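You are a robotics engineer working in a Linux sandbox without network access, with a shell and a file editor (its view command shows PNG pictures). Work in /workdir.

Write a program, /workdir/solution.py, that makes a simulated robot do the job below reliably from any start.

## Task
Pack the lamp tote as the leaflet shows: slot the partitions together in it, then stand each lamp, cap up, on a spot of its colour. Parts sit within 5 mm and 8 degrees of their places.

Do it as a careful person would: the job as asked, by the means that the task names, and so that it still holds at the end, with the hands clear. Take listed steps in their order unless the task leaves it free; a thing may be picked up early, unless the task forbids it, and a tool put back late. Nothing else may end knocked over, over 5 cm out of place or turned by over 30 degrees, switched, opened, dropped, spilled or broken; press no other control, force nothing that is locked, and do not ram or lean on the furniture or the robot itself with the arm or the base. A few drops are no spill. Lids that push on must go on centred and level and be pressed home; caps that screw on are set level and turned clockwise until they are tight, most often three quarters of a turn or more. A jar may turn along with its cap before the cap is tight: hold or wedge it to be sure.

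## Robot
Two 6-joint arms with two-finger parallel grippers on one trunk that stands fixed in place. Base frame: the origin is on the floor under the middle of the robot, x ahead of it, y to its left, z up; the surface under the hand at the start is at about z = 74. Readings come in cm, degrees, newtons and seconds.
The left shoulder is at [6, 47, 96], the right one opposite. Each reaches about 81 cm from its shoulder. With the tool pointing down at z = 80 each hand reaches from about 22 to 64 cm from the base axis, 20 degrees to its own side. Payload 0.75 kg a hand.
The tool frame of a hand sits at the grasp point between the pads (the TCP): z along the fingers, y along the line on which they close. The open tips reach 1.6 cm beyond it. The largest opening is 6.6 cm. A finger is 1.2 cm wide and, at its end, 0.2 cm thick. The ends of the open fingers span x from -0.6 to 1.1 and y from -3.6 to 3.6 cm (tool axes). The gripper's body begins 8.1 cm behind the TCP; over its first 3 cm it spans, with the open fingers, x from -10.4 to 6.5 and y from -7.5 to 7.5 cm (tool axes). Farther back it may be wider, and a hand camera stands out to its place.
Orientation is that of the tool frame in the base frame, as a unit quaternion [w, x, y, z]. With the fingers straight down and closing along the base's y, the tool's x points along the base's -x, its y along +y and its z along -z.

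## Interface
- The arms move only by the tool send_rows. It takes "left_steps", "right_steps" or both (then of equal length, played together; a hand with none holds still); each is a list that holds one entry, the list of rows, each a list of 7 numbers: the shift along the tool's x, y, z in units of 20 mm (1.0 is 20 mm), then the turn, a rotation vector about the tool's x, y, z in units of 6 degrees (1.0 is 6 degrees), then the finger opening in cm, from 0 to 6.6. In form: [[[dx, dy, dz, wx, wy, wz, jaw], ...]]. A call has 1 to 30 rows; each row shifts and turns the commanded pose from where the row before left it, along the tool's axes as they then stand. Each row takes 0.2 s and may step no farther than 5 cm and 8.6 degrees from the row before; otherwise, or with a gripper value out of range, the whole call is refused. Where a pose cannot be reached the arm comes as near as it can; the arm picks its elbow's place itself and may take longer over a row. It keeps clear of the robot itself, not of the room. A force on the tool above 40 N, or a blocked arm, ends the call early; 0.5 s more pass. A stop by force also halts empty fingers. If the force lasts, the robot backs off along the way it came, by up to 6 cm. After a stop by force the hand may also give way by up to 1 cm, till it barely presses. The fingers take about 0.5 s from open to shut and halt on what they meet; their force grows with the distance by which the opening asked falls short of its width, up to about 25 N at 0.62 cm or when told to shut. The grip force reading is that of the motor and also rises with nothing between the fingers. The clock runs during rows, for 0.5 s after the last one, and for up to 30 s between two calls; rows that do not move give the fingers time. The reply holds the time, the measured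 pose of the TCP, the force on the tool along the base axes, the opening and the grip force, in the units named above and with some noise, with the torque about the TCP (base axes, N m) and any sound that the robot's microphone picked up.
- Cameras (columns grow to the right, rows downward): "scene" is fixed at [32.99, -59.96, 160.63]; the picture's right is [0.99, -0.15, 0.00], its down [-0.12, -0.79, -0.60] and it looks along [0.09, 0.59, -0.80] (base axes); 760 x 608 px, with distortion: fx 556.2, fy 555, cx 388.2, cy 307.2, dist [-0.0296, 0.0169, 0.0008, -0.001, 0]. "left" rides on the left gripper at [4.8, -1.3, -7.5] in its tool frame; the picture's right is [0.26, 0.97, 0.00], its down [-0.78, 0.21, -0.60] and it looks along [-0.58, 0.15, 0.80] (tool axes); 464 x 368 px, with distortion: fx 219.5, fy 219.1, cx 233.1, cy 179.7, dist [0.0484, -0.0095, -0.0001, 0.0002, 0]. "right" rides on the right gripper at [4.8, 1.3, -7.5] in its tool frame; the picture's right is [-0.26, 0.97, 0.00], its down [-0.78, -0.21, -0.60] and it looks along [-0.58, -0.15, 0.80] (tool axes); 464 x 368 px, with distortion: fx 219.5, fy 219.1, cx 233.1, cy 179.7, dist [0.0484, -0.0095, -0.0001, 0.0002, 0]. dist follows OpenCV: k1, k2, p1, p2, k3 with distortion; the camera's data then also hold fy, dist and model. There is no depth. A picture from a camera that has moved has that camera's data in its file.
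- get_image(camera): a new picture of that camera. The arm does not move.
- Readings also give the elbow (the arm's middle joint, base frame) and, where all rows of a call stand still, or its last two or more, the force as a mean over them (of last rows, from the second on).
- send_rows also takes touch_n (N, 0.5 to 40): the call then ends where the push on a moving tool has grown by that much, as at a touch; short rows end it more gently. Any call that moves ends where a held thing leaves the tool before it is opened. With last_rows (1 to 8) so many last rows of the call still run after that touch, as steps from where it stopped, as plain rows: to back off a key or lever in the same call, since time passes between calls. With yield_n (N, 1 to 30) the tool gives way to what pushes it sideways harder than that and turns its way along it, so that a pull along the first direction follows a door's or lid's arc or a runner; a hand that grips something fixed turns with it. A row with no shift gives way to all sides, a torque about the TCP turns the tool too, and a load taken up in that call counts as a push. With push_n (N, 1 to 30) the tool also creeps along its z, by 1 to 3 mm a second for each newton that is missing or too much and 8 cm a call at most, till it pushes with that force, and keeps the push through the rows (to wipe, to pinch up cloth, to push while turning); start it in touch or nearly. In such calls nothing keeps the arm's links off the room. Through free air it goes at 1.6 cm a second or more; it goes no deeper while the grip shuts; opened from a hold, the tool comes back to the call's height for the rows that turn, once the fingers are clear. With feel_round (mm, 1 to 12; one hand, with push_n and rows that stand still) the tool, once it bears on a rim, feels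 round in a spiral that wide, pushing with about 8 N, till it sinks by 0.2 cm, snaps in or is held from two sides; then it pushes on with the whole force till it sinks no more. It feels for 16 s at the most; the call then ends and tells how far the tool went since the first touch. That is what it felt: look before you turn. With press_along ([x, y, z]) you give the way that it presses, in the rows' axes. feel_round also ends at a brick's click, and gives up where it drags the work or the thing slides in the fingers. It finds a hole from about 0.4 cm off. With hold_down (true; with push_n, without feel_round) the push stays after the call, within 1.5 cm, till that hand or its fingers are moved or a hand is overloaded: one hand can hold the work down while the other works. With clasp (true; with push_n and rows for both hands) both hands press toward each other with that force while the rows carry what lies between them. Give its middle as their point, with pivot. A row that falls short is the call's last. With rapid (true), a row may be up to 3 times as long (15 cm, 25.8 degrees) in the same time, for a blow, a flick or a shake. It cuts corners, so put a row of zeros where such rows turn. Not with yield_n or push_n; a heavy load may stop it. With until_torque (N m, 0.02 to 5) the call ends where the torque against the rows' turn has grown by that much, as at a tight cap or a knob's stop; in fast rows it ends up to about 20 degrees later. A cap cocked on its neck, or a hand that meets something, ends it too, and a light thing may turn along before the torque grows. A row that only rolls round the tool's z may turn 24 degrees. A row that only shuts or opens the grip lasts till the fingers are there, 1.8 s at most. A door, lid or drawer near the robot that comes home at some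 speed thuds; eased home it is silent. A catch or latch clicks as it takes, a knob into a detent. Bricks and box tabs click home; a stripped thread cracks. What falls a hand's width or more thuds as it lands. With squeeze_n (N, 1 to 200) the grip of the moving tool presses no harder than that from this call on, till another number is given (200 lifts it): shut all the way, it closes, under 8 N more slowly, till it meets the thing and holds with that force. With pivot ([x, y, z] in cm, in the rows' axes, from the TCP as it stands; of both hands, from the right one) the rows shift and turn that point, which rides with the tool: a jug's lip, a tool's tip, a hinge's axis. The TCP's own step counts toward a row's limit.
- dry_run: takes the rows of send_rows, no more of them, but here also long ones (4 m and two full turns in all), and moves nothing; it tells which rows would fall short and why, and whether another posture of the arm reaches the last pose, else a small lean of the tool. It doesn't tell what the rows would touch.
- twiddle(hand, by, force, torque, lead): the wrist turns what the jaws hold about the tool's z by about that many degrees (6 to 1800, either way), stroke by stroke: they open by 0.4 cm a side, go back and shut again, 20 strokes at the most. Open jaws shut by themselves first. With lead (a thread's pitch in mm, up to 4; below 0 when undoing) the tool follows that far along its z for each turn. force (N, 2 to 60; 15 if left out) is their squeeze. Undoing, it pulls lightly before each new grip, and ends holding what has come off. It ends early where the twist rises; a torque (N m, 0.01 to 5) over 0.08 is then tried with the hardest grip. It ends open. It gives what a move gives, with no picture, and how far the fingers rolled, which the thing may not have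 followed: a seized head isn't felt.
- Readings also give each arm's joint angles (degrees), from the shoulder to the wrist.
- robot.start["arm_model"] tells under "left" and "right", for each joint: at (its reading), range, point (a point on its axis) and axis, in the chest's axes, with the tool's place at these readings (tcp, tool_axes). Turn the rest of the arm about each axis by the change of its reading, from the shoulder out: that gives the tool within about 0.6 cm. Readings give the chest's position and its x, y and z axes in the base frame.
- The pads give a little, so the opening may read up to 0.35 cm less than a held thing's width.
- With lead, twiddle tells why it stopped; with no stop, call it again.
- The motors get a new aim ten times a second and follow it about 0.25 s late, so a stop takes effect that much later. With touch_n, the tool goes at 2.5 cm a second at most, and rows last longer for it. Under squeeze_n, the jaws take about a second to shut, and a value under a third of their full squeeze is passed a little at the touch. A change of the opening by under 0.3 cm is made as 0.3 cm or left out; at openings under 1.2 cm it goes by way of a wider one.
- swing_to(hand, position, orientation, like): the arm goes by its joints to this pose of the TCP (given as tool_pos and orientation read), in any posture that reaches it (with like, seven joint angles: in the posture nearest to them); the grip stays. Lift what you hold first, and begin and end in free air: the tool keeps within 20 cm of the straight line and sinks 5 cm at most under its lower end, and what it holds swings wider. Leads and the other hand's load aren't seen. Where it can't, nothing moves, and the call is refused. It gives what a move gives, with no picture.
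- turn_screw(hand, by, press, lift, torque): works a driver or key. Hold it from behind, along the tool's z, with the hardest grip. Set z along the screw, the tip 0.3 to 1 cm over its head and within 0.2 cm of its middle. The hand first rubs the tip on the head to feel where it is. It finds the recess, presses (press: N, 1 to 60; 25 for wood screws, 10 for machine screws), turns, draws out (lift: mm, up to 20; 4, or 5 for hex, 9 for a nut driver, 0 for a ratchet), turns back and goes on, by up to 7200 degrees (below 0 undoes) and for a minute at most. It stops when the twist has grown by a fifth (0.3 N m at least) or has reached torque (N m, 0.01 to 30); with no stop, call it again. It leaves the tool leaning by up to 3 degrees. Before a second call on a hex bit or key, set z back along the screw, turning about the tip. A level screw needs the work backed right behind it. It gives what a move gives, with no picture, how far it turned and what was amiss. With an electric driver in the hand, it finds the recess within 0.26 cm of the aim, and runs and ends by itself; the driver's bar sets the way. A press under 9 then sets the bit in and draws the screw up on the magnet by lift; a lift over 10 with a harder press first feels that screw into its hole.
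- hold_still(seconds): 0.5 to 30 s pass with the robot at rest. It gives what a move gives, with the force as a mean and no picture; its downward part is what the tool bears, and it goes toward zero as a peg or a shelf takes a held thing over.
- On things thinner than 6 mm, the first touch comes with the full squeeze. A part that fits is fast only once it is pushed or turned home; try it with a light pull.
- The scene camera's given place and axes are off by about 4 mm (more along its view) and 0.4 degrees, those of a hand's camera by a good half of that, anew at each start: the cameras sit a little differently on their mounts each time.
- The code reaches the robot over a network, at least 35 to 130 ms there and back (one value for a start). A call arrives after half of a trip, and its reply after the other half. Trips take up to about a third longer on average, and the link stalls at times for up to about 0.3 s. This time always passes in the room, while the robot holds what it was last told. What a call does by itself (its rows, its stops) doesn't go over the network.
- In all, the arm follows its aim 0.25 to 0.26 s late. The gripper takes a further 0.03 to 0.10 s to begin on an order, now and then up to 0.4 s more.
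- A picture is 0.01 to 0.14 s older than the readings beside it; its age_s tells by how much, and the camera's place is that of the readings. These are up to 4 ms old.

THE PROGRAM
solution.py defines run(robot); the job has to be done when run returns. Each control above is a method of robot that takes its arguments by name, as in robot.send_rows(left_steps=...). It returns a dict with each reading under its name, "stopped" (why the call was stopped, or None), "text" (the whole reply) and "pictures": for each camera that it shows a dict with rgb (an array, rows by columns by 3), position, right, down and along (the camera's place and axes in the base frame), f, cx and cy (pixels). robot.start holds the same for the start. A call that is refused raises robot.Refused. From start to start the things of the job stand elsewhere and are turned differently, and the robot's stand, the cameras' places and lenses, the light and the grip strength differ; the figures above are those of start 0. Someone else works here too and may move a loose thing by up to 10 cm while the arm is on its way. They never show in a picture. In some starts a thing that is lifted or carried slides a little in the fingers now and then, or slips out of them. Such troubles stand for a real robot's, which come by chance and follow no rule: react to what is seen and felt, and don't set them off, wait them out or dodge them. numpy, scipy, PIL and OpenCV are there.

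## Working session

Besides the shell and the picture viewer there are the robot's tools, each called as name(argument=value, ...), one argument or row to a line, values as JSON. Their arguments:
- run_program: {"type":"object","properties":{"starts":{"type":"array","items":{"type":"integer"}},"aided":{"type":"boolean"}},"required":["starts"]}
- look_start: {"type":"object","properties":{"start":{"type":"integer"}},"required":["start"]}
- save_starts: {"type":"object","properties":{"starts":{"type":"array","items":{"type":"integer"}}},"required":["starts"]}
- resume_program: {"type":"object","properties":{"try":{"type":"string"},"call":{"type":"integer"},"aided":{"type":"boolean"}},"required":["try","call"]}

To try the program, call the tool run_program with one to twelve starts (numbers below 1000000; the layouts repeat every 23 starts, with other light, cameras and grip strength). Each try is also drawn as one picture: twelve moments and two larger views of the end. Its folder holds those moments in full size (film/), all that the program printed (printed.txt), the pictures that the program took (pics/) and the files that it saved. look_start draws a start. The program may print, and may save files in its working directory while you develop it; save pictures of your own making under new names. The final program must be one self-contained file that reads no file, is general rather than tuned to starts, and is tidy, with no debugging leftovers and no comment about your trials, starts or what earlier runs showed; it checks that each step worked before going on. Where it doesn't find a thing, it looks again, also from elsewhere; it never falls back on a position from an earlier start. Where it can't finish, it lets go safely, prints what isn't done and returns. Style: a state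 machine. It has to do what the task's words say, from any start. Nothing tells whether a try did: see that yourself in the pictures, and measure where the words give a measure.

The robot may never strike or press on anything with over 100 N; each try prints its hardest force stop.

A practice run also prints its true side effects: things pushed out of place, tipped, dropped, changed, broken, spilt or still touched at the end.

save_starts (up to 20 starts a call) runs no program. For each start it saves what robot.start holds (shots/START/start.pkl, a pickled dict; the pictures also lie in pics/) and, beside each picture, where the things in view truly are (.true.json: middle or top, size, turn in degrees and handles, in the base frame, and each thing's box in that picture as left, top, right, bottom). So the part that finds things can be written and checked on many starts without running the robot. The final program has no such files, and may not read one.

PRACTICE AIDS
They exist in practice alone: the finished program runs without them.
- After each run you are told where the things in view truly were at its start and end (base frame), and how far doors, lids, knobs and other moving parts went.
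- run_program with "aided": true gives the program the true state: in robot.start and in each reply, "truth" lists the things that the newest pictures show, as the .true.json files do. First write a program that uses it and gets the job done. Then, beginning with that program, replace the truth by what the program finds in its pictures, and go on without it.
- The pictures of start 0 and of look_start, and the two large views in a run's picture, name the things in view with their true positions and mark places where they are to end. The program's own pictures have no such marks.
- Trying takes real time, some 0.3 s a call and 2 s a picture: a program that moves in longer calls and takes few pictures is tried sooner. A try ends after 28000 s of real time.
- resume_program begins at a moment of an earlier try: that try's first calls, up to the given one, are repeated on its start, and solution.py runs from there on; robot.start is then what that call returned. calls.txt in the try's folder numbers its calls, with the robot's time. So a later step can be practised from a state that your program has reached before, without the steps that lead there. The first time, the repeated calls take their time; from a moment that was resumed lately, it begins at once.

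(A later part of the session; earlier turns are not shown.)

```bash
cd /workdir && ls && wc -l src/*.py && cat dev/build.py && cat dev/drop.py && cat dev/dbg.py
```

```text
dev
pics
runs
shots
solution.py
src
start0
tmp
   111 src/a_math.py
    85 src/b_kin.py
   311 src/c_view.py
   326 src/d_shapes.py
   100 src/e_rig.py
    62 src/f_space.py
   139 src/g_arm.py
   197 src/h_cell.py
   280 src/i_eyes.py
   259 src/j_plan.py
   497 src/k_job.py
  2367 total
import sys,glob
s=''.join(open(f).read() for f in sorted(glob.glob('/workdir/src/*.py')))
for f in sys.argv[1:]: s+='\n\n'+open(f).read()
open('/workdir/solution.py','w').write(s.rstrip()+'\n')
compile(s,'solution.py','exec')
_ALLSTEPS = STEPS[3:]
_survey = Job.survey
def survey(J):
    k = np.random.default_rng(int(abs(J.rig.x[0]) * 1e3)).permutation(5)[:3]
    STEPS[:] = [_ALLSTEPS[i] for i in k]
    return _survey(J)
Job.survey = survey
_DROPPED = set()
_carry = Job.carry
def carry(J):
    arm, thing = J.carrier, J.thing
    n = len(J.contents(J.tote))
    if n not in _DROPPED and J.goal is not None:
        _DROPPED.add(n)
        rng = np.random.default_rng(int(abs(arm.q[0]) * 1e5))
        for _ in range(200):
            az = rng.uniform(0, 2 * np.pi)
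            T = shifted(twisted(arm.T, np.r_[heading(az) * 42 * DEG, 0, 0, 0]), -rng.uniform(2, 6) * UP)
            q = J.solve(arm, T)
            if q is not None and abs(q - arm.q).max() < 70 * DEG and J.gap(arm, J.space(), J.line(arm, arm.q, q, 2), J.hand(arm)) > 1: break
        else: return _carry(J)
        back = arm.q
        arm.follow(J.line(arm, arm.q, q, 2)); arm.grip(5.0)
        J.hint0 = J.where(thing)
        arm.follow(J.line(arm, arm.q, back, 2))
        raise Trouble('TEST DROP ' + thing.shape.name)
    return _carry(J)
Job.carry = carry
import pickle, time
np.set_printoptions(precision=2, suppress=True, linewidth=200)
_LOG = open('log.txt', 'w')
def _log(*a):
    print(*a, file=_LOG); _LOG.flush()
_S = dict(truth=None, n=0, calls=0, job=None, clock=0, pics=0)
_KEY = {'tote': 'tote', 'long': 'long partition', 'short': 'short partition'}
def _truth(shape, T):
    if not _S['truth']: return ''
    c = apply(T, [0, 0, {'tote': 2.7}.get(shape.name, getattr(shape, 'HEIGHT', 0) / 2)])
    w = shape.name.split()[0]
    ts = [t for t in _S['truth'] if (t['name'].startswith(w) or w == 'tote' and 'tote' in t['name'])]
    if not ts: return 'no truth'
    t = min(ts, key=lambda t: np.linalg.norm(c - t['centre']))
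    return 'est-true %s dyaw %.1f tilt %.1f/%s' % (c - t['centre'], 0 if shape.round else wrap(2 * (flat_of(T)[2] - t['yaw'] * DEG)) / 2 / DEG, np.degrees(np.arccos(min(1, T[2, 2]))), t.get('tilt'))
class _Robot:
    def __init__(s, r): s.r = r; s.start = r.start; s.Refused = r.Refused
    def __getattr__(s, n):
        f = getattr(s.r, n)
        def g(**k):
            o = f(**k); _S['calls'] += 1
            if o.get('truth'): _S['truth'] = o['truth']
            if 'clock' in o: _S['clock'] = o['clock']
            if o.get('stopped') or 'out of reach' in o['text']: _log('   STOPPED', n, o['stopped'], [l for l in o['text'].split('\n') if l.split(':')[0].strip() not in o])
            elif n != 'get_image':
                extra = [l for l in o['text'].split('\n') if not l.split(':')[0].strip() in o and l.strip()]
                if extra and extra != _S.get('extra'): _log('   text', extra)
                _S['extra'] = extra
            if n == 'get_image': _S['pic'] = o['pictures'][k['camera']]['rgb']; _S['pics'] += 1
            else: _S['reply'] = o
            return o
        return g
def _wrap(cls, name, after=None, before=None):
    f = getattr(cls, name)
    def g(self, *a, **k):
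        if before: before(self, *a, **k)
        r = f(self, *a, **k)
        if after: after(self, r, *a, **k)
        return r
    g.__name__ = name
    setattr(cls, name, g)
_ALL = [TOTE, LEAFLET, LONG, SHORT] + HOLDERS + LAMPS
def _state(J):
    ix = lambda t: None if t is None else J.things.index(t)
    return dict(x=J.rig.x.copy(), P=J.rig.P.copy(), mat=J.mat.copy(),
                things=[(_ALL.index(t.shape), t.T, ix(t.base), t.cov) for t in J.things],
                arms=[dict(q=a.q, width=a.width, jaw=a.jaw, load=ix(a.load), hold=a.hold) for a in J.arms])
def _snapped(J, v, *a):
    v.n = _S['n']; _S['n'] += 1
    d = {k: x for k, x in v.__dict__.items() if k not in ('rgb', '_kinds', 'blocked')}
    pickle.dump(dict(view=d, png=cv2.imencode('.jpg', np.asarray(_S['pic'])[..., :3], [1, 97, cv2.IMWRITE_JPEG_SAMPLING_FACTOR, cv2.IMWRITE_JPEG_SAMPLING_FACTOR_444])[1], blocked=cv2.imencode('.png', v.blocked)[1], state=_state(J), truth=_S['truth'], call=_S['calls']), _VIEWS); _VIEWS.flush()
_VIEWS = open('views.pkl', 'wb')
_wrap(Looker, 'snap', _snapped); _wrap(Looker, 'overview', _snapped)
_fi = Fit.__init__
def _fit(self, *a, **k):
    _fi(self, *a, **k); _S['fit'] = self
Fit.__init__ = _fit
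_wrap(Rig, 'learn', before=lambda r, fn, fit: _S.update(tf=(fit.hits, fit.seen, twist_between(r.tote, fit.T) / ([DEG] * 3 + [1] * 3))))
_wrap(Looker, 'track_tote', lambda J, r, v: _log('   v%d %s tote' % (v.n, v.side), r, *(('%d/%d' % _S['tf'][:2], _S['tf'][2], 'jumps', J.tote_jumps, _truth(TOTE, J.rig.tote)) if r else ('%d/%d' % (_S['fit'].hits, _S['fit'].seen),))))
_wrap(Looker, 'review', lambda J, r, v, *a: _log('   v%d confirms' % v.n, [t.shape.name[:6] for t in v.confirms], 'missing', [s.name for s in J.missing()]))
_wrap(Looker, 'fit_load', before=lambda J, arm, vs, *a: _S.update(hold=arm.hold),
      after=lambda J, r, arm, vs, *a: _log('   v%s load' % [v.n for v in vs], arm.hold is not _S['hold'], '%d/%d' % (_S['fit'].hits, _S['fit'].seen), 'slid', twist_between(np.eye(4), pose(None, -PAD * UP) @ arm.hold @ inv(_S['hold']) @ pose(None, PAD * UP)) / ([DEG] * 3 + [1] * 3), 'w', arm.width, _truth(arm.load.shape, J.where(arm.load))))
_wrap(Arm, 'settle', before=lambda a, T, *r: _S.update(m0=(a.miss(T), _S['calls'])), after=lambda a, r, T, *x: _log('   settle %.2f -> %.2f in %d' % (_S['m0'][0], a.miss(T), _S['calls'] - _S['m0'][1])))
_wrap(Arm, 'grip', lambda a, r, *x: _log('   grip', a.side, x, 'width', a.width, 'force', _S['reply'][a.side + '_finger_force']))
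_wrap(Job, 'lower', lambda J, r, arm, P: _log('   lower', r, 'off', (lambda x: np.r_[P[:3, :3].T @ x[:3] / DEG, P[:3, :3].T @ x[3:]])(twist_between(P, J.where(arm.load))), 'F', _S['reply'][arm.side + '_contact_force']))
_wrap(Looker, 'add_lamp', lambda J, r, vs, lamp, g: _log('   v%s add_lamp' % [v.n for v in vs], lamp.name, len(g), lamp not in J.missing(), _truth(lamp, J.where(J.things[-1]))))
_wrap(Looker, 'recheck', lambda J, r, vs: _log('   packed', ' '.join('%s %.2f/%.1f' % (t.shape.name[:2], *min(g.error(t.T) for s in STEPS for g in s if g.shape is t.shape)) for t in J.contents(J.tote))))
def _acc(t):
    G = t.grip; p = apply(G, PAD * UP)
    return '%s x %.1f z %.1f tilt %.0f flip %d lean %.0f cost %.2f' % (t.arm.side, p[0], p[2], np.degrees(np.arccos(-G[2, 2])), G[1, 1] < 0, np.degrees(np.arccos(min(1, t.turn[2, 2]))), t.cost)
def _enter(name):
    def before(J):
        _log('%s t=%.0f call=%d cpu=%.0f' % (name.upper(), _S['clock'], _S['calls'], time.process_time()), *((J.thing.shape.name, J.where(J.thing)[:3, 3], _acc(J.take), 'goal', J.goal and J.goal.T[:2, 3]) if name == 'fetch' else (_acc(J.put),) if name == 'insert' else ()))
    return before
for _n in _STATES if '_STATES' in globals() else ('calibrate', 'survey', 'choose', 'fetch', 'tow', 'carry', 'set_down', 'hand_over', 'insert', 'recover', 'search', 'inspect', 'finish'):
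    if hasattr(Job, _n): _wrap(Job, _n, before=_enter(_n))
_print = print
def print(*a, **k):
    _print(*a, **k)
    if 'file' not in k: _print('>>>', *a, file=_LOG)
def run(robot):
    pickle.dump({k: v for k, v in robot.start.items()}, open('start.pkl', 'wb'))
    J = Job(_Robot(robot))
    try:
        J.execute()
    except Exception:
        import traceback; print(traceback.format_exc())
    print('calls', _S['calls'], 'pics', _S['pics'], 'clock', _S['clock'], 'cpu %.0f' % time.process_time())
    for t in J.things: _log(t.shape.name, J.where(t)[:3, 3], flat_of(J.where(t))[2] / DEG)

_FOL = open('follow.pkl', 'wb')
def _fb(a, path, learn=True): _S['fb'] = (a.q.copy(), None if a.order is None else a.order.copy(), a.lean.copy(), a.trim.copy(), _S['clock'])
def _fa(a, r, path, learn=True): pickle.dump((a.side, _S['fb'], np.array(path), a.order, a.q.copy(), learn, a.load is not None, _S['clock']), _FOL); _FOL.flush()
_wrap(Arm, 'follow', _fa, _fb)
```

```bash
cd /workdir && cat src/k_job.py
```

```text
# ---------------------------------------------------------------- the job

class Goal:
    """A place in the tote and the kind of thing that belongs there."""

    def __init__(self, shape, x, y=0.0, yaw=0.0):
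        self.shape, self.T = shape, flat_pose(x, y, yaw, TOTE.FLOOR)

    def error(self, T):
        """How far off a pose in the tote's frame is, in cm and in degrees."""
        off = inv(self.T) @ T
        middle = self.shape.HEIGHT / 2 * UP
        if self.shape.round:
            turn = np.arccos(np.clip(off[2, 2], -1, 1))
        else:
            turn = min(np.linalg.norm(rotvec((off @ turn)[:3, :3])) for turn in self.shape.TURNS)
        return np.linalg.norm(apply(off, middle) - middle), turn / DEG

    def met_by(self, T, shift):
        return bool((np.array(self.error(T)) < (shift, 8.0)).all())


TOLERANCE = 0.5
STEPS = [[Goal(LONG, 0)]]
STEPS += [[Goal(SHORT, PITCH * x, yaw=np.pi / 2) for x in pair] for pair in ((-1.5, -0.5), (0.5, 1.5))]
STEPS += [[Goal(lamp, *TOTE.spot(lamp.colour, row)[:2]) for row in (-1, 1)] for lamp in LAMPS]
GOALS = [goal for step in STEPS for goal in step]
SWEEP = [(36, 34), (36, -34), (60, -34), (60, 34), (30, 8), (30, -10), (62, 0), (44, 50), (44, -52),
         (26, 48), (26, -48), (70, -48), (70, 46)]


class Job(Planner):
    """The state machine.  Each state is a method that returns the next state."""

    MAX_TROUBLES = 6

    def __init__(self, robot):
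        super().__init__(robot)
        self.thing = self.goal = self.take = self.put = self.onward = self.tow_by = None
        self.hint = np.array([42.0, 0.0])
        self.shun = []
        self.calibrated = False
        self.troubles = self.corrections = 0

    def execute(self):
        state = self.calibrate
        while state is not None:
            try:
                state = state()
            except (Trouble, self.robot.Refused) as trouble:
                print('Trouble in %s: %s' % (state.__name__, trouble))
                self.troubles += 1
                hopeless = self.troubles > self.MAX_TROUBLES + 1
                state = None if state == self.finish else self.finish if hopeless else self.recover
        left = [goal.shape.name for goal in GOALS if self.occupant(goal, TOLERANCE) is None]
        print('Not done: ' + ', '.join(left) if left else 'The tote is packed.')

    # What is where

    @property
    def carrier(self):
        return next((arm for arm in self.arms if arm.load is not None), None)

    @property
    def giving_up(self):
        return self.troubles >= self.MAX_TROUBLES

    def occupant(self, goal, shift=None):
        """The thing that sits in a place; a good margin is asked for, less so with each correction made."""
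        shift = shift or TOLERANCE - 0.08 + 0.03 * self.corrections
        return next((t for t in self.contents(self.tote) if t.shape is goal.shape and goal.met_by(t.T, shift)), None)

    def open_goals(self):
        """The places still to be filled in the first step that is not done."""
        steps = ([goal for goal in step if self.occupant(goal) is None] for step in STEPS)
        return next((goals for goals in steps if goals), [])

    def unpacked(self, shape):
        """The things of a kind that are to be dealt with next: those astray in the tote before any other."""
        packed = [self.occupant(goal) for goal in GOALS]
        things = [thing for thing in self.resting() if thing.shape is shape and thing not in packed]
        return [thing for thing in things if thing.base is self.tote] or things

    def missing(self):
        """The kinds of which fewer are known than the job needs."""
        needed = [TOTE, LEAFLET] + [goal.shape for goal in GOALS]
        known = [thing.shape for thing in self.things if not thing.doubted and not (thing.base and thing.base.doubted)]
        return {shape for shape in needed if known.count(shape) < needed.count(shape)}

    def doubt(self, thing):
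        """Give up on where a thing was thought to be, and note where to start looking for it."""
        self.hint = self.where(thing)[:2, 3]
        if thing.shape in LAMPS:
            self.things = [t for t in self.things if t is not thing]
        else:
            (thing.base or thing).doubted = True
        raise Trouble('the %s is not seen in its place' % thing.shape.name)

    # Ways of looking

    def go_and_see(self, arm, target, distances, cost, keep_out=()):
        """Take the arm to the best vantage that it can get to; tell whether there was one."""
        arm.jaw = OPEN
        for q in itertools.islice(self.vantages(arm, target, distances, cost, keep_out), 4):
            corners = self.route(arm, q)
            if corners is not None:
                self.run(arm, corners)
                return True
        return False

    def visit(self, target, distances, cost):
        """Bring the nearer free arm to a vantage of the target; return that arm, if any."""
        for arm in sorted(self.arms, key=lambda arm: np.linalg.norm(arm.chain.shoulder - target)):
            for _ in range(2 if arm.load is None else 0):
                if self.go_and_see(arm, target, distances, cost):
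                    return arm
                self.park(self.other(arm))
        return None

    def look_down_on(self, xy, wary=False):
        arm = self.visit(np.r_[xy, TABLE_Z + 2], (28, 34, 40), lambda sight, far: 3 * sight[2] + 0.05 * far)
        return arm and self.look(arm, wary)

    def circle(self, targets):
        """Close views, one of each target, from directions that differ."""
        views, sights = [], []
        for target in targets:
            arm = self.visit(target, (18, 23, 29), lambda sight, far: 3 * sight[2] + 0.08 * far + sum(
                3 * ramp(sight @ other, 0.85, 1) for other in sights))
            if arm is not None:
                views.append(self.snap(arm))
                self.track_tote(views[-1])
                sights.append(unit(target - views[-1].T[:3, 3]))
        for view in views:
            view.T = self.rig.camera(view.side, view.q)
        return views

    def examine(self, view, found):
        """Look closely at the lamps that a search has found, and at what may be a fallen one."""
        self.things = [thing for thing in self.things if thing not in found]
        if self.missing() & {LONG, SHORT}:
            self.reseat_plates(view)
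        for lamp in (lamp for lamp in LAMPS if lamp in self.missing()):
            guesses = [thing.T for thing in found if thing.shape is lamp] + [fit.T for fit in self.tumbled(view, lamp)[:3]]
            if guesses:
                self.add_lamp(self.circle([apply(guesses[0], 3 * UP)] * 3), lamp, guesses)

    def telling_vantages(self, arm):
        """Vantages of the tote, those that would teach the calibration most first."""
        def gain(q):
            eye = self.rig.camera(arm.side, q)
            return -np.linalg.slogdet(self.rig.doubt(lambda: eye @ inv(self.rig.camera(arm.side, q)) @ self.rig.tote))[1]

        options = self.vantages(arm, self.rig.tote[:3, 3] + 2 * UP, (19, 25),
                                lambda sight, _: 3 * self.rng.random() + 5 * (sight[2] > -0.6))
        return sorted(itertools.islice(options, 25), key=gain)

    def calibrate_arm(self, arm):
        """Show the tote to the arm's camera from several postures; tell whether all views agreed."""
        self.park(self.other(arm))
        jumps, views = self.tote_jumps, 0
        for offset in ((0, 0), (0, 12), (0, -12), (10, 0), (-8, 0)):
            self.go_and_see(arm, self.rig.tote[:3, 3] + [*offset, 2], (28, 32), lambda sight, _: 3 * sight[2])
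            if self.track_tote(self.snap(arm)):
                break
        for _ in range(10):
            corners = next(filter(None, (self.route(arm, q) for q in self.telling_vantages(arm))), None)
            if corners is not None:
                self.run(arm, corners)
                views += bool(self.track_tote(self.snap(arm)))
            if views == 6:
                break
        return views == 6 and jumps == self.tote_jumps

    def watch(self, arm, helper, margin=1.06):
        """Look at the tote and the load, also with the helper's camera; return the views."""
        views = [self.snap(eye) for eye in (helper, arm) if eye is not None]
        found = [self.track_tote(view) for view in views]
        if False in found and True not in found:
            self.doubt(self.tote)
        for view in views:
            view.T = self.rig.camera(view.side, view.q)
        if arm.load is not None:
            self.fit_load(arm, views, margin)
        return views

    def post_helper(self, arm, place, column):
        """Bring the other camera to face a load that goes to this place; return its arm, if it got there."""
        helper, hand = self.other(arm), self.hand(arm)
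        target, across = apply(place, [0, 0, 5.5]), (place @ inv(arm.hold))[:3, 1]
        if arm.load.shape is LONG:
            target += 6 * place[:3, 0] * np.sign((helper.chain.shoulder - target) @ place[:3, 0])
        keep_out = np.vstack([self.balls(arm, q, hand) for q in column[::3]]) + [0, 0, 0, 1.0]

        def cost(sight, far):
            return -4 * abs(sight @ across) + 4 * abs(sight[2] + 0.65) + 0.08 * far

        return helper if self.go_and_see(helper, target, (18, 23, 29), cost, keep_out) else None

    # Ways of moving

    def pass_through(self, arm, poses, learn=True):
        path = [self.rig.motors(arm.side, T) for T in poses]
        if any(q is None for q in path):
            raise Trouble('the place is beyond the %s arm' % arm.side)
        if not arm.follow(path, learn):
            raise Trouble('the %s arm was stopped: %s' % (arm.side, arm.stopped))

    def glide(self, arm, T, step=0.8, learn=True):
        """Take the tool straight to the pose T."""
        start = arm.T
        way = twist_between(start, T)
        n = max(1, int(np.ceil(arm.miss(T) / step)))
        self.pass_through(arm, [twisted(start, way * (k + 1) / n) for k in range(n)], learn)

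    def column_at(self, arm, T, depth):
        column = self.column(arm, T, self.hand(arm), depth)
        if column is None:
            raise Trouble('the place is beyond the %s arm' % arm.side)
        return column

    def rise(self, arm, depth):
        """Go up to the travel level, plumb for as much of this depth as the arm can."""
        start, hand = arm.T, self.hand(arm)
        depth = min(depth, self.ascent(arm, start, hand, 0.3)[-1][2, 3] - start[2, 3])
        depth = next((d for d in (depth, depth / 2) if self.column(arm, start, hand, d, -0.3)), 0.3)
        self.pass_through(arm, [shifted(start, 0.3 * UP)] + self.ascent(arm, start, hand, depth)[1:])

    def let_go(self, arm, base, place, depth):
        """Open the hand over a load that has come to rest at about this place, and rise."""
        thing = arm.load
        T = shifted(place, (self.where(thing) - place)[:3, 3] * [1, 1, 0])
        arm.grip(max(thing.shape.jaw(T) - 0.4, arm.width + 0.9))
        arm.load = None
        thing.base, thing.cov = base, on_table(2, 0.2)
        thing.T = T if base is None else inv(self.where(base)) @ T
        self.rise(arm, depth)

    def lower(self, arm, place):
        """Lower the load to a pose; tell whether it got there."""
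        T = place @ inv(arm.hold)
        self.glide(arm, T, 0.6, False)
        if arm.T[2, 3] - T[2, 3] > 0.3:
            self.glide(arm, shifted(T, -0.4 * UP), 0.6, False)
        return arm.T[2, 3] - T[2, 3] < 0.35

    # The states

    def calibrate(self):
        self.rig.put_tote(flat_pose(42, -4, 0))
        self.seek_leaflet(self.overview())
        self.calibrated = all(self.calibrate_arm(arm) for arm in self.arms[::-1])
        if self.calibrated:
            return self.survey
        self.rig.forget()
        self.things = [thing for thing in self.things if thing is not self.tote]
        raise Trouble('the views of the tote do not agree')

    def survey(self):
        for k, xy in enumerate(SWEEP):
            if k >= 5 and not self.missing():
                break
            self.look_down_on(xy)
        return self.search if self.missing() else self.choose

    def choose(self):
        goals = self.open_goals()
        if not goals or self.giving_up:
            return self.finish if goals else self.inspect
        things, self.tow_by = self.unpacked(goals[0].shape), None
        if not things:
            raise Trouble('no %s is known' % goals[0].shape.name)
        self.corrections += things[0].base is self.tote
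        for slack in (1.0, 0.3):
            targets = {goal: self.sites(things[0], self.rig.tote @ goal.T, self.tote, slack) for goal in goals}
            sources = {thing: self.sites(thing, self.where(thing), thing.base, slack) for thing in things}
            plans = {(thing, goal): self.direct(sources[thing], targets[goal]) for thing in things for goal in goals}
            if min(cost for cost, _ in plans.values()) > DETOUR_COST + 2:
                self.find_clearings()
                for thing, goal in plans:
                    detour = self.indirect(thing, sources[thing], targets[goal])
                    plans[thing, goal] = min(plans[thing, goal], detour, key=first)
                    if detour[0] < DETOUR_COST + 5:
                        break

            def total(pair):
                rest = [min(cost, 8) for (thing, goal), (cost, _) in plans.items() if thing is not pair[0] and goal is not pair[1]]
                return plans[pair][0] + 1.05 * min(rest, default=0)

            self.thing, self.goal = min(plans, key=total)
            self.take = plans[self.thing, self.goal][1]
            if self.take is not None:
                return self.fetch
        for self.thing in things:
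            if self.thing.base is not None and self.thing.base.shape in HOLDERS:
                self.take, self.tow_by = self.towing(self.thing)
                if self.take is not None:
                    return self.fetch
        self.shun = [T[:2, 3] for T in [self.where(things[0]), self.rig.tote @ goals[0].T]]
        self.goal, (self.thing, self.take) = None, self.obstacle(self.shun)
        if self.take is None:
            raise Trouble('no grip is found for the %s' % goals[0].shape.name)
        self.troubles += 0.5
        return self.fetch

    def sight(self, arm, thing, take, close):
        """Look at a thing that is about to be taken; the tool's pose for it, or None if the plan no longer fits."""
        before, seen = self.where(thing), thing.base or thing
        view = self.look(arm)
        if thing.base is self.tote:
            self.recheck([view])
        elif seen in view.denies or close and seen not in view.confirms:
            self.doubt(thing)
        elif thing.base is not None:
            self.fit_seated(view, thing)
        site = Site(self, arm, thing, self.where(thing), thing.base, 0)
        T = site.place @ take.turn @ take.grip
        return T if distance(before, site.place) < 1.0 and np.isfinite(site.crowding(T, take.grip)) else None

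    def fetch(self):
        thing, take, arm = self.thing, self.take, self.take.arm
        arm.jaw = jaw = thing.shape.jaw(self.where(thing))
        self.travel(arm, self.column_at(arm, self.where(thing) @ take.turn @ take.grip, take.depth))
        T = self.sight(arm, thing, take, False)
        if T is not None:
            self.pass_through(arm, self.ascent(arm, T, self.hand(arm), take.depth)[:3:-1] + [shifted(T, 3 * UP)])
            T = self.sight(arm, thing, take, True)
        if T is None:
            self.rise(arm, 0.3)
            return self.choose
        arm.settle(shifted(T, 3 * UP), 0.2)
        self.glide(arm, T)
        arm.settle(T, 0.3, 4)
        if arm.miss(T) > 0.5 or not arm.take(thing, T, take.grip):
            arm.grip(jaw)
            raise Trouble('the fingers did not get hold of the %s' % thing.shape.name)
        if self.tow_by is not None:
            return self.tow
        self.rise(arm, take.depth)
        self.fit_load(arm, [self.snap(arm)])
        return self.carry

    def tow(self):
        arm, thing, holder = self.carrier, self.thing, self.thing.base
        holder.T, holder.cov = twisted(holder.T, self.tow_by), on_table(2, 0.5)
        upright = pose(turn_z(flat_of(self.take.turn)[2]))
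        arm.load = None
        self.glide(arm, holder.T @ thing.T @ upright @ self.take.grip, 0.4, False)
        arm.grip(thing.shape.JAW + 0.6)
        self.rise(arm, TABLE_DEPTH)
        self.look(arm)
        return self.choose

    def carry(self):
        arm, thing = self.carrier, self.thing
        grip = inv(arm.hold)
        if self.goal is None or self.giving_up:
            self.find_clearings(self.shun)
            self.onward = self.aside(arm, thing, grip)
            if self.onward is None:
                raise Trouble('no room is found for the %s' % thing.shape.name)
            return self.set_down
        place = self.rig.tote @ self.goal.T
        self.put = Site(self, arm, thing, place, self.tote, 0.15).access(grip)
        if self.put is not None and self.put.cost < DETOUR_COST + 1:
            return self.insert
        self.find_clearings()
        for lying, slack in itertools.product((False, True)[:1 + thing.shape.round], (1.0, 0.3)):
            targets = self.sites(thing, place, self.tote, slack)
            self.onward = self.relay(arm, thing, grip, targets, lying) if thing.shape.round else \
                self.pass_on(arm, thing, targets)
            if self.put is not None and (self.onward is None or self.onward[0] > self.put.cost - 1.5):
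                return self.insert
            if self.onward is not None:
                return self.set_down if thing.shape.round else self.hand_over
        raise Trouble('no way on is found for the %s' % thing.shape.name)

    def set_down(self):
        arm = self.carrier
        _, place, put = self.onward
        place = place @ put.turn
        self.travel(arm, self.column_at(arm, place @ inv(arm.hold), put.depth))
        view = self.look(arm)
        self.fit_load(arm, [view])
        if self.space(0).gaps(moved_balls(place, self.thing.shape.balls())).min() < 0.5:
            return self.carry
        column = self.column_at(arm, place @ inv(arm.hold), put.depth)
        self.pass_through(arm, [self.rig.tool(arm.side, q) for q in column[:0:-1]])
        if not self.lower(arm, shifted(place, -0.05 * UP)):
            raise Trouble('the %s does not come down on the table' % self.thing.shape.name)
        self.let_go(arm, None, place, put.depth)
        self.look(arm)
        return self.choose

    def hand_over(self):
        giver, thing = self.carrier, self.thing
        taker = self.other(giver)
        grip, place = self.onward[2:]
        self.travel(giver, [self.solve(giver, place @ inv(giver.hold))])
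        taker.jaw = thing.shape.JAW
        self.run(taker, self.route(taker, self.solve(taker, place @ grip @ self.BACK_OFF)))
        self.fit_load(giver, [self.snap(giver), self.snap(taker)])
        if self.hands_apart(thing.shape, inv(giver.hold), grip) < 0.5:
            return self.carry
        T = self.where(thing) @ grip
        taker.settle(T @ self.BACK_OFF, 0.2)
        self.glide(taker, T)
        taker.settle(T, 0.12, 4)
        if taker.miss(T) > 0.5 or not taker.take(thing, T, grip):
            taker.grip(thing.shape.JAW)
            self.glide(taker, T @ self.BACK_OFF)
            raise Trouble('the other hand did not get hold of the %s' % thing.shape.name)
        giver.grip(thing.shape.JAW)
        giver.load = None
        self.glide(giver, giver.T @ self.BACK_OFF)
        self.fit_load(taker, [self.snap(giver), self.snap(taker)])
        self.park(giver)
        return self.carry

    def insert(self):
        arm, thing, local = self.carrier, self.thing, self.goal.T @ self.put.turn
        planned = self.rig.tote @ local
        column = self.column_at(arm, planned @ inv(arm.hold), TOTE_DEPTH)
        self.travel(arm, column)
        helper = self.post_helper(arm, planned, column)
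        self.watch(arm, helper)
        place = self.rig.tote @ local
        site = Site(self, arm, thing, place, self.tote, 0)
        if distance(planned, place) > 1.0 or not np.isfinite(site.crowding(place @ inv(arm.hold), inv(arm.hold))):
            return self.carry
        stages = thing.shape.entry(inv(arm.hold))
        self.glide(arm, place @ stages[0][0] @ inv(arm.hold))
        arm.settle(place @ stages[0][0] @ inv(arm.hold))
        for stage, check in stages[1:]:
            through = self.lower(arm, self.rig.tote @ local @ stage)
            if through and check:
                self.rig.loosen_tote(0.1, 0.4)
                self.watch(arm, helper, 1.5)
                P = thing.shape.balls()[:, :3]
                off = (apply(inv(self.rig.tote @ local @ stage) @ self.where(thing), P) - P)[P[:, 2] < 5]
                through = max(abs(off[:, :2]).max(), off[:, 2].max()) < 0.55
            if not through:
                self.rig.loosen_tote(0.2, 1.0)
                raise Trouble('the %s does not go in' % thing.shape.name)
        self.let_go(arm, self.tote, self.rig.tote @ local, TOTE_DEPTH)
        self.rig.loosen_tote(0.1, 0.4)
        self.recheck(self.watch(arm, helper))
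        self.troubles *= self.occupant(self.goal) is None
        return self.choose

    def inspect(self):
        for end in (-1, 1):
            self.recheck(self.circle([apply(self.rig.tote, [end * x, 0, 6]) for x in (4, 9)]))
        return self.choose if self.open_goals() else self.finish

    def recover(self):
        for arm in self.arms:
            arm.sync()
            if arm.load is not None and not arm.holds():
                self.hint = self.where(arm.load)[:2, 3]
                self.things.remove(arm.load)
                arm.load = None
            if arm.load is None and arm.width < SHORT.JAW - 0.5:
                arm.grip(SHORT.JAW)
            self.rise(arm, TOTE_DEPTH)
        return self.resume

    def resume(self):
        if self.giving_up:
            return self.finish if self.carrier is None else self.carry
        if not self.calibrated:
            return self.calibrate
        return self.search if self.missing() else self.choose if self.carrier is None else self.carry

    def search(self):
        around = [self.hint + 11 * heading(a)[:2] for a in np.arange(4) * np.pi / 2]
        for xy in [self.hint, None] + around + SWEEP:
            known = list(self.things)
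            view = self.overview() if xy is None else self.look_down_on(xy, True)
            if xy is None:
                self.review(view)
            if view is not None:
                self.examine(view, [thing for thing in self.things if thing not in known and thing.shape.round])
            if not self.missing():
                return self.resume
        self.troubles += self.MAX_TROUBLES / 2 - 1
        raise Trouble('not found: ' + ', '.join(shape.name for shape in self.missing()))

    def finish(self):
        for arm in self.arms:
            self.rise(arm, 1.0)
        for arm in self.arms:
            self.park(arm)


def run(robot):
    Job(robot).execute()
```

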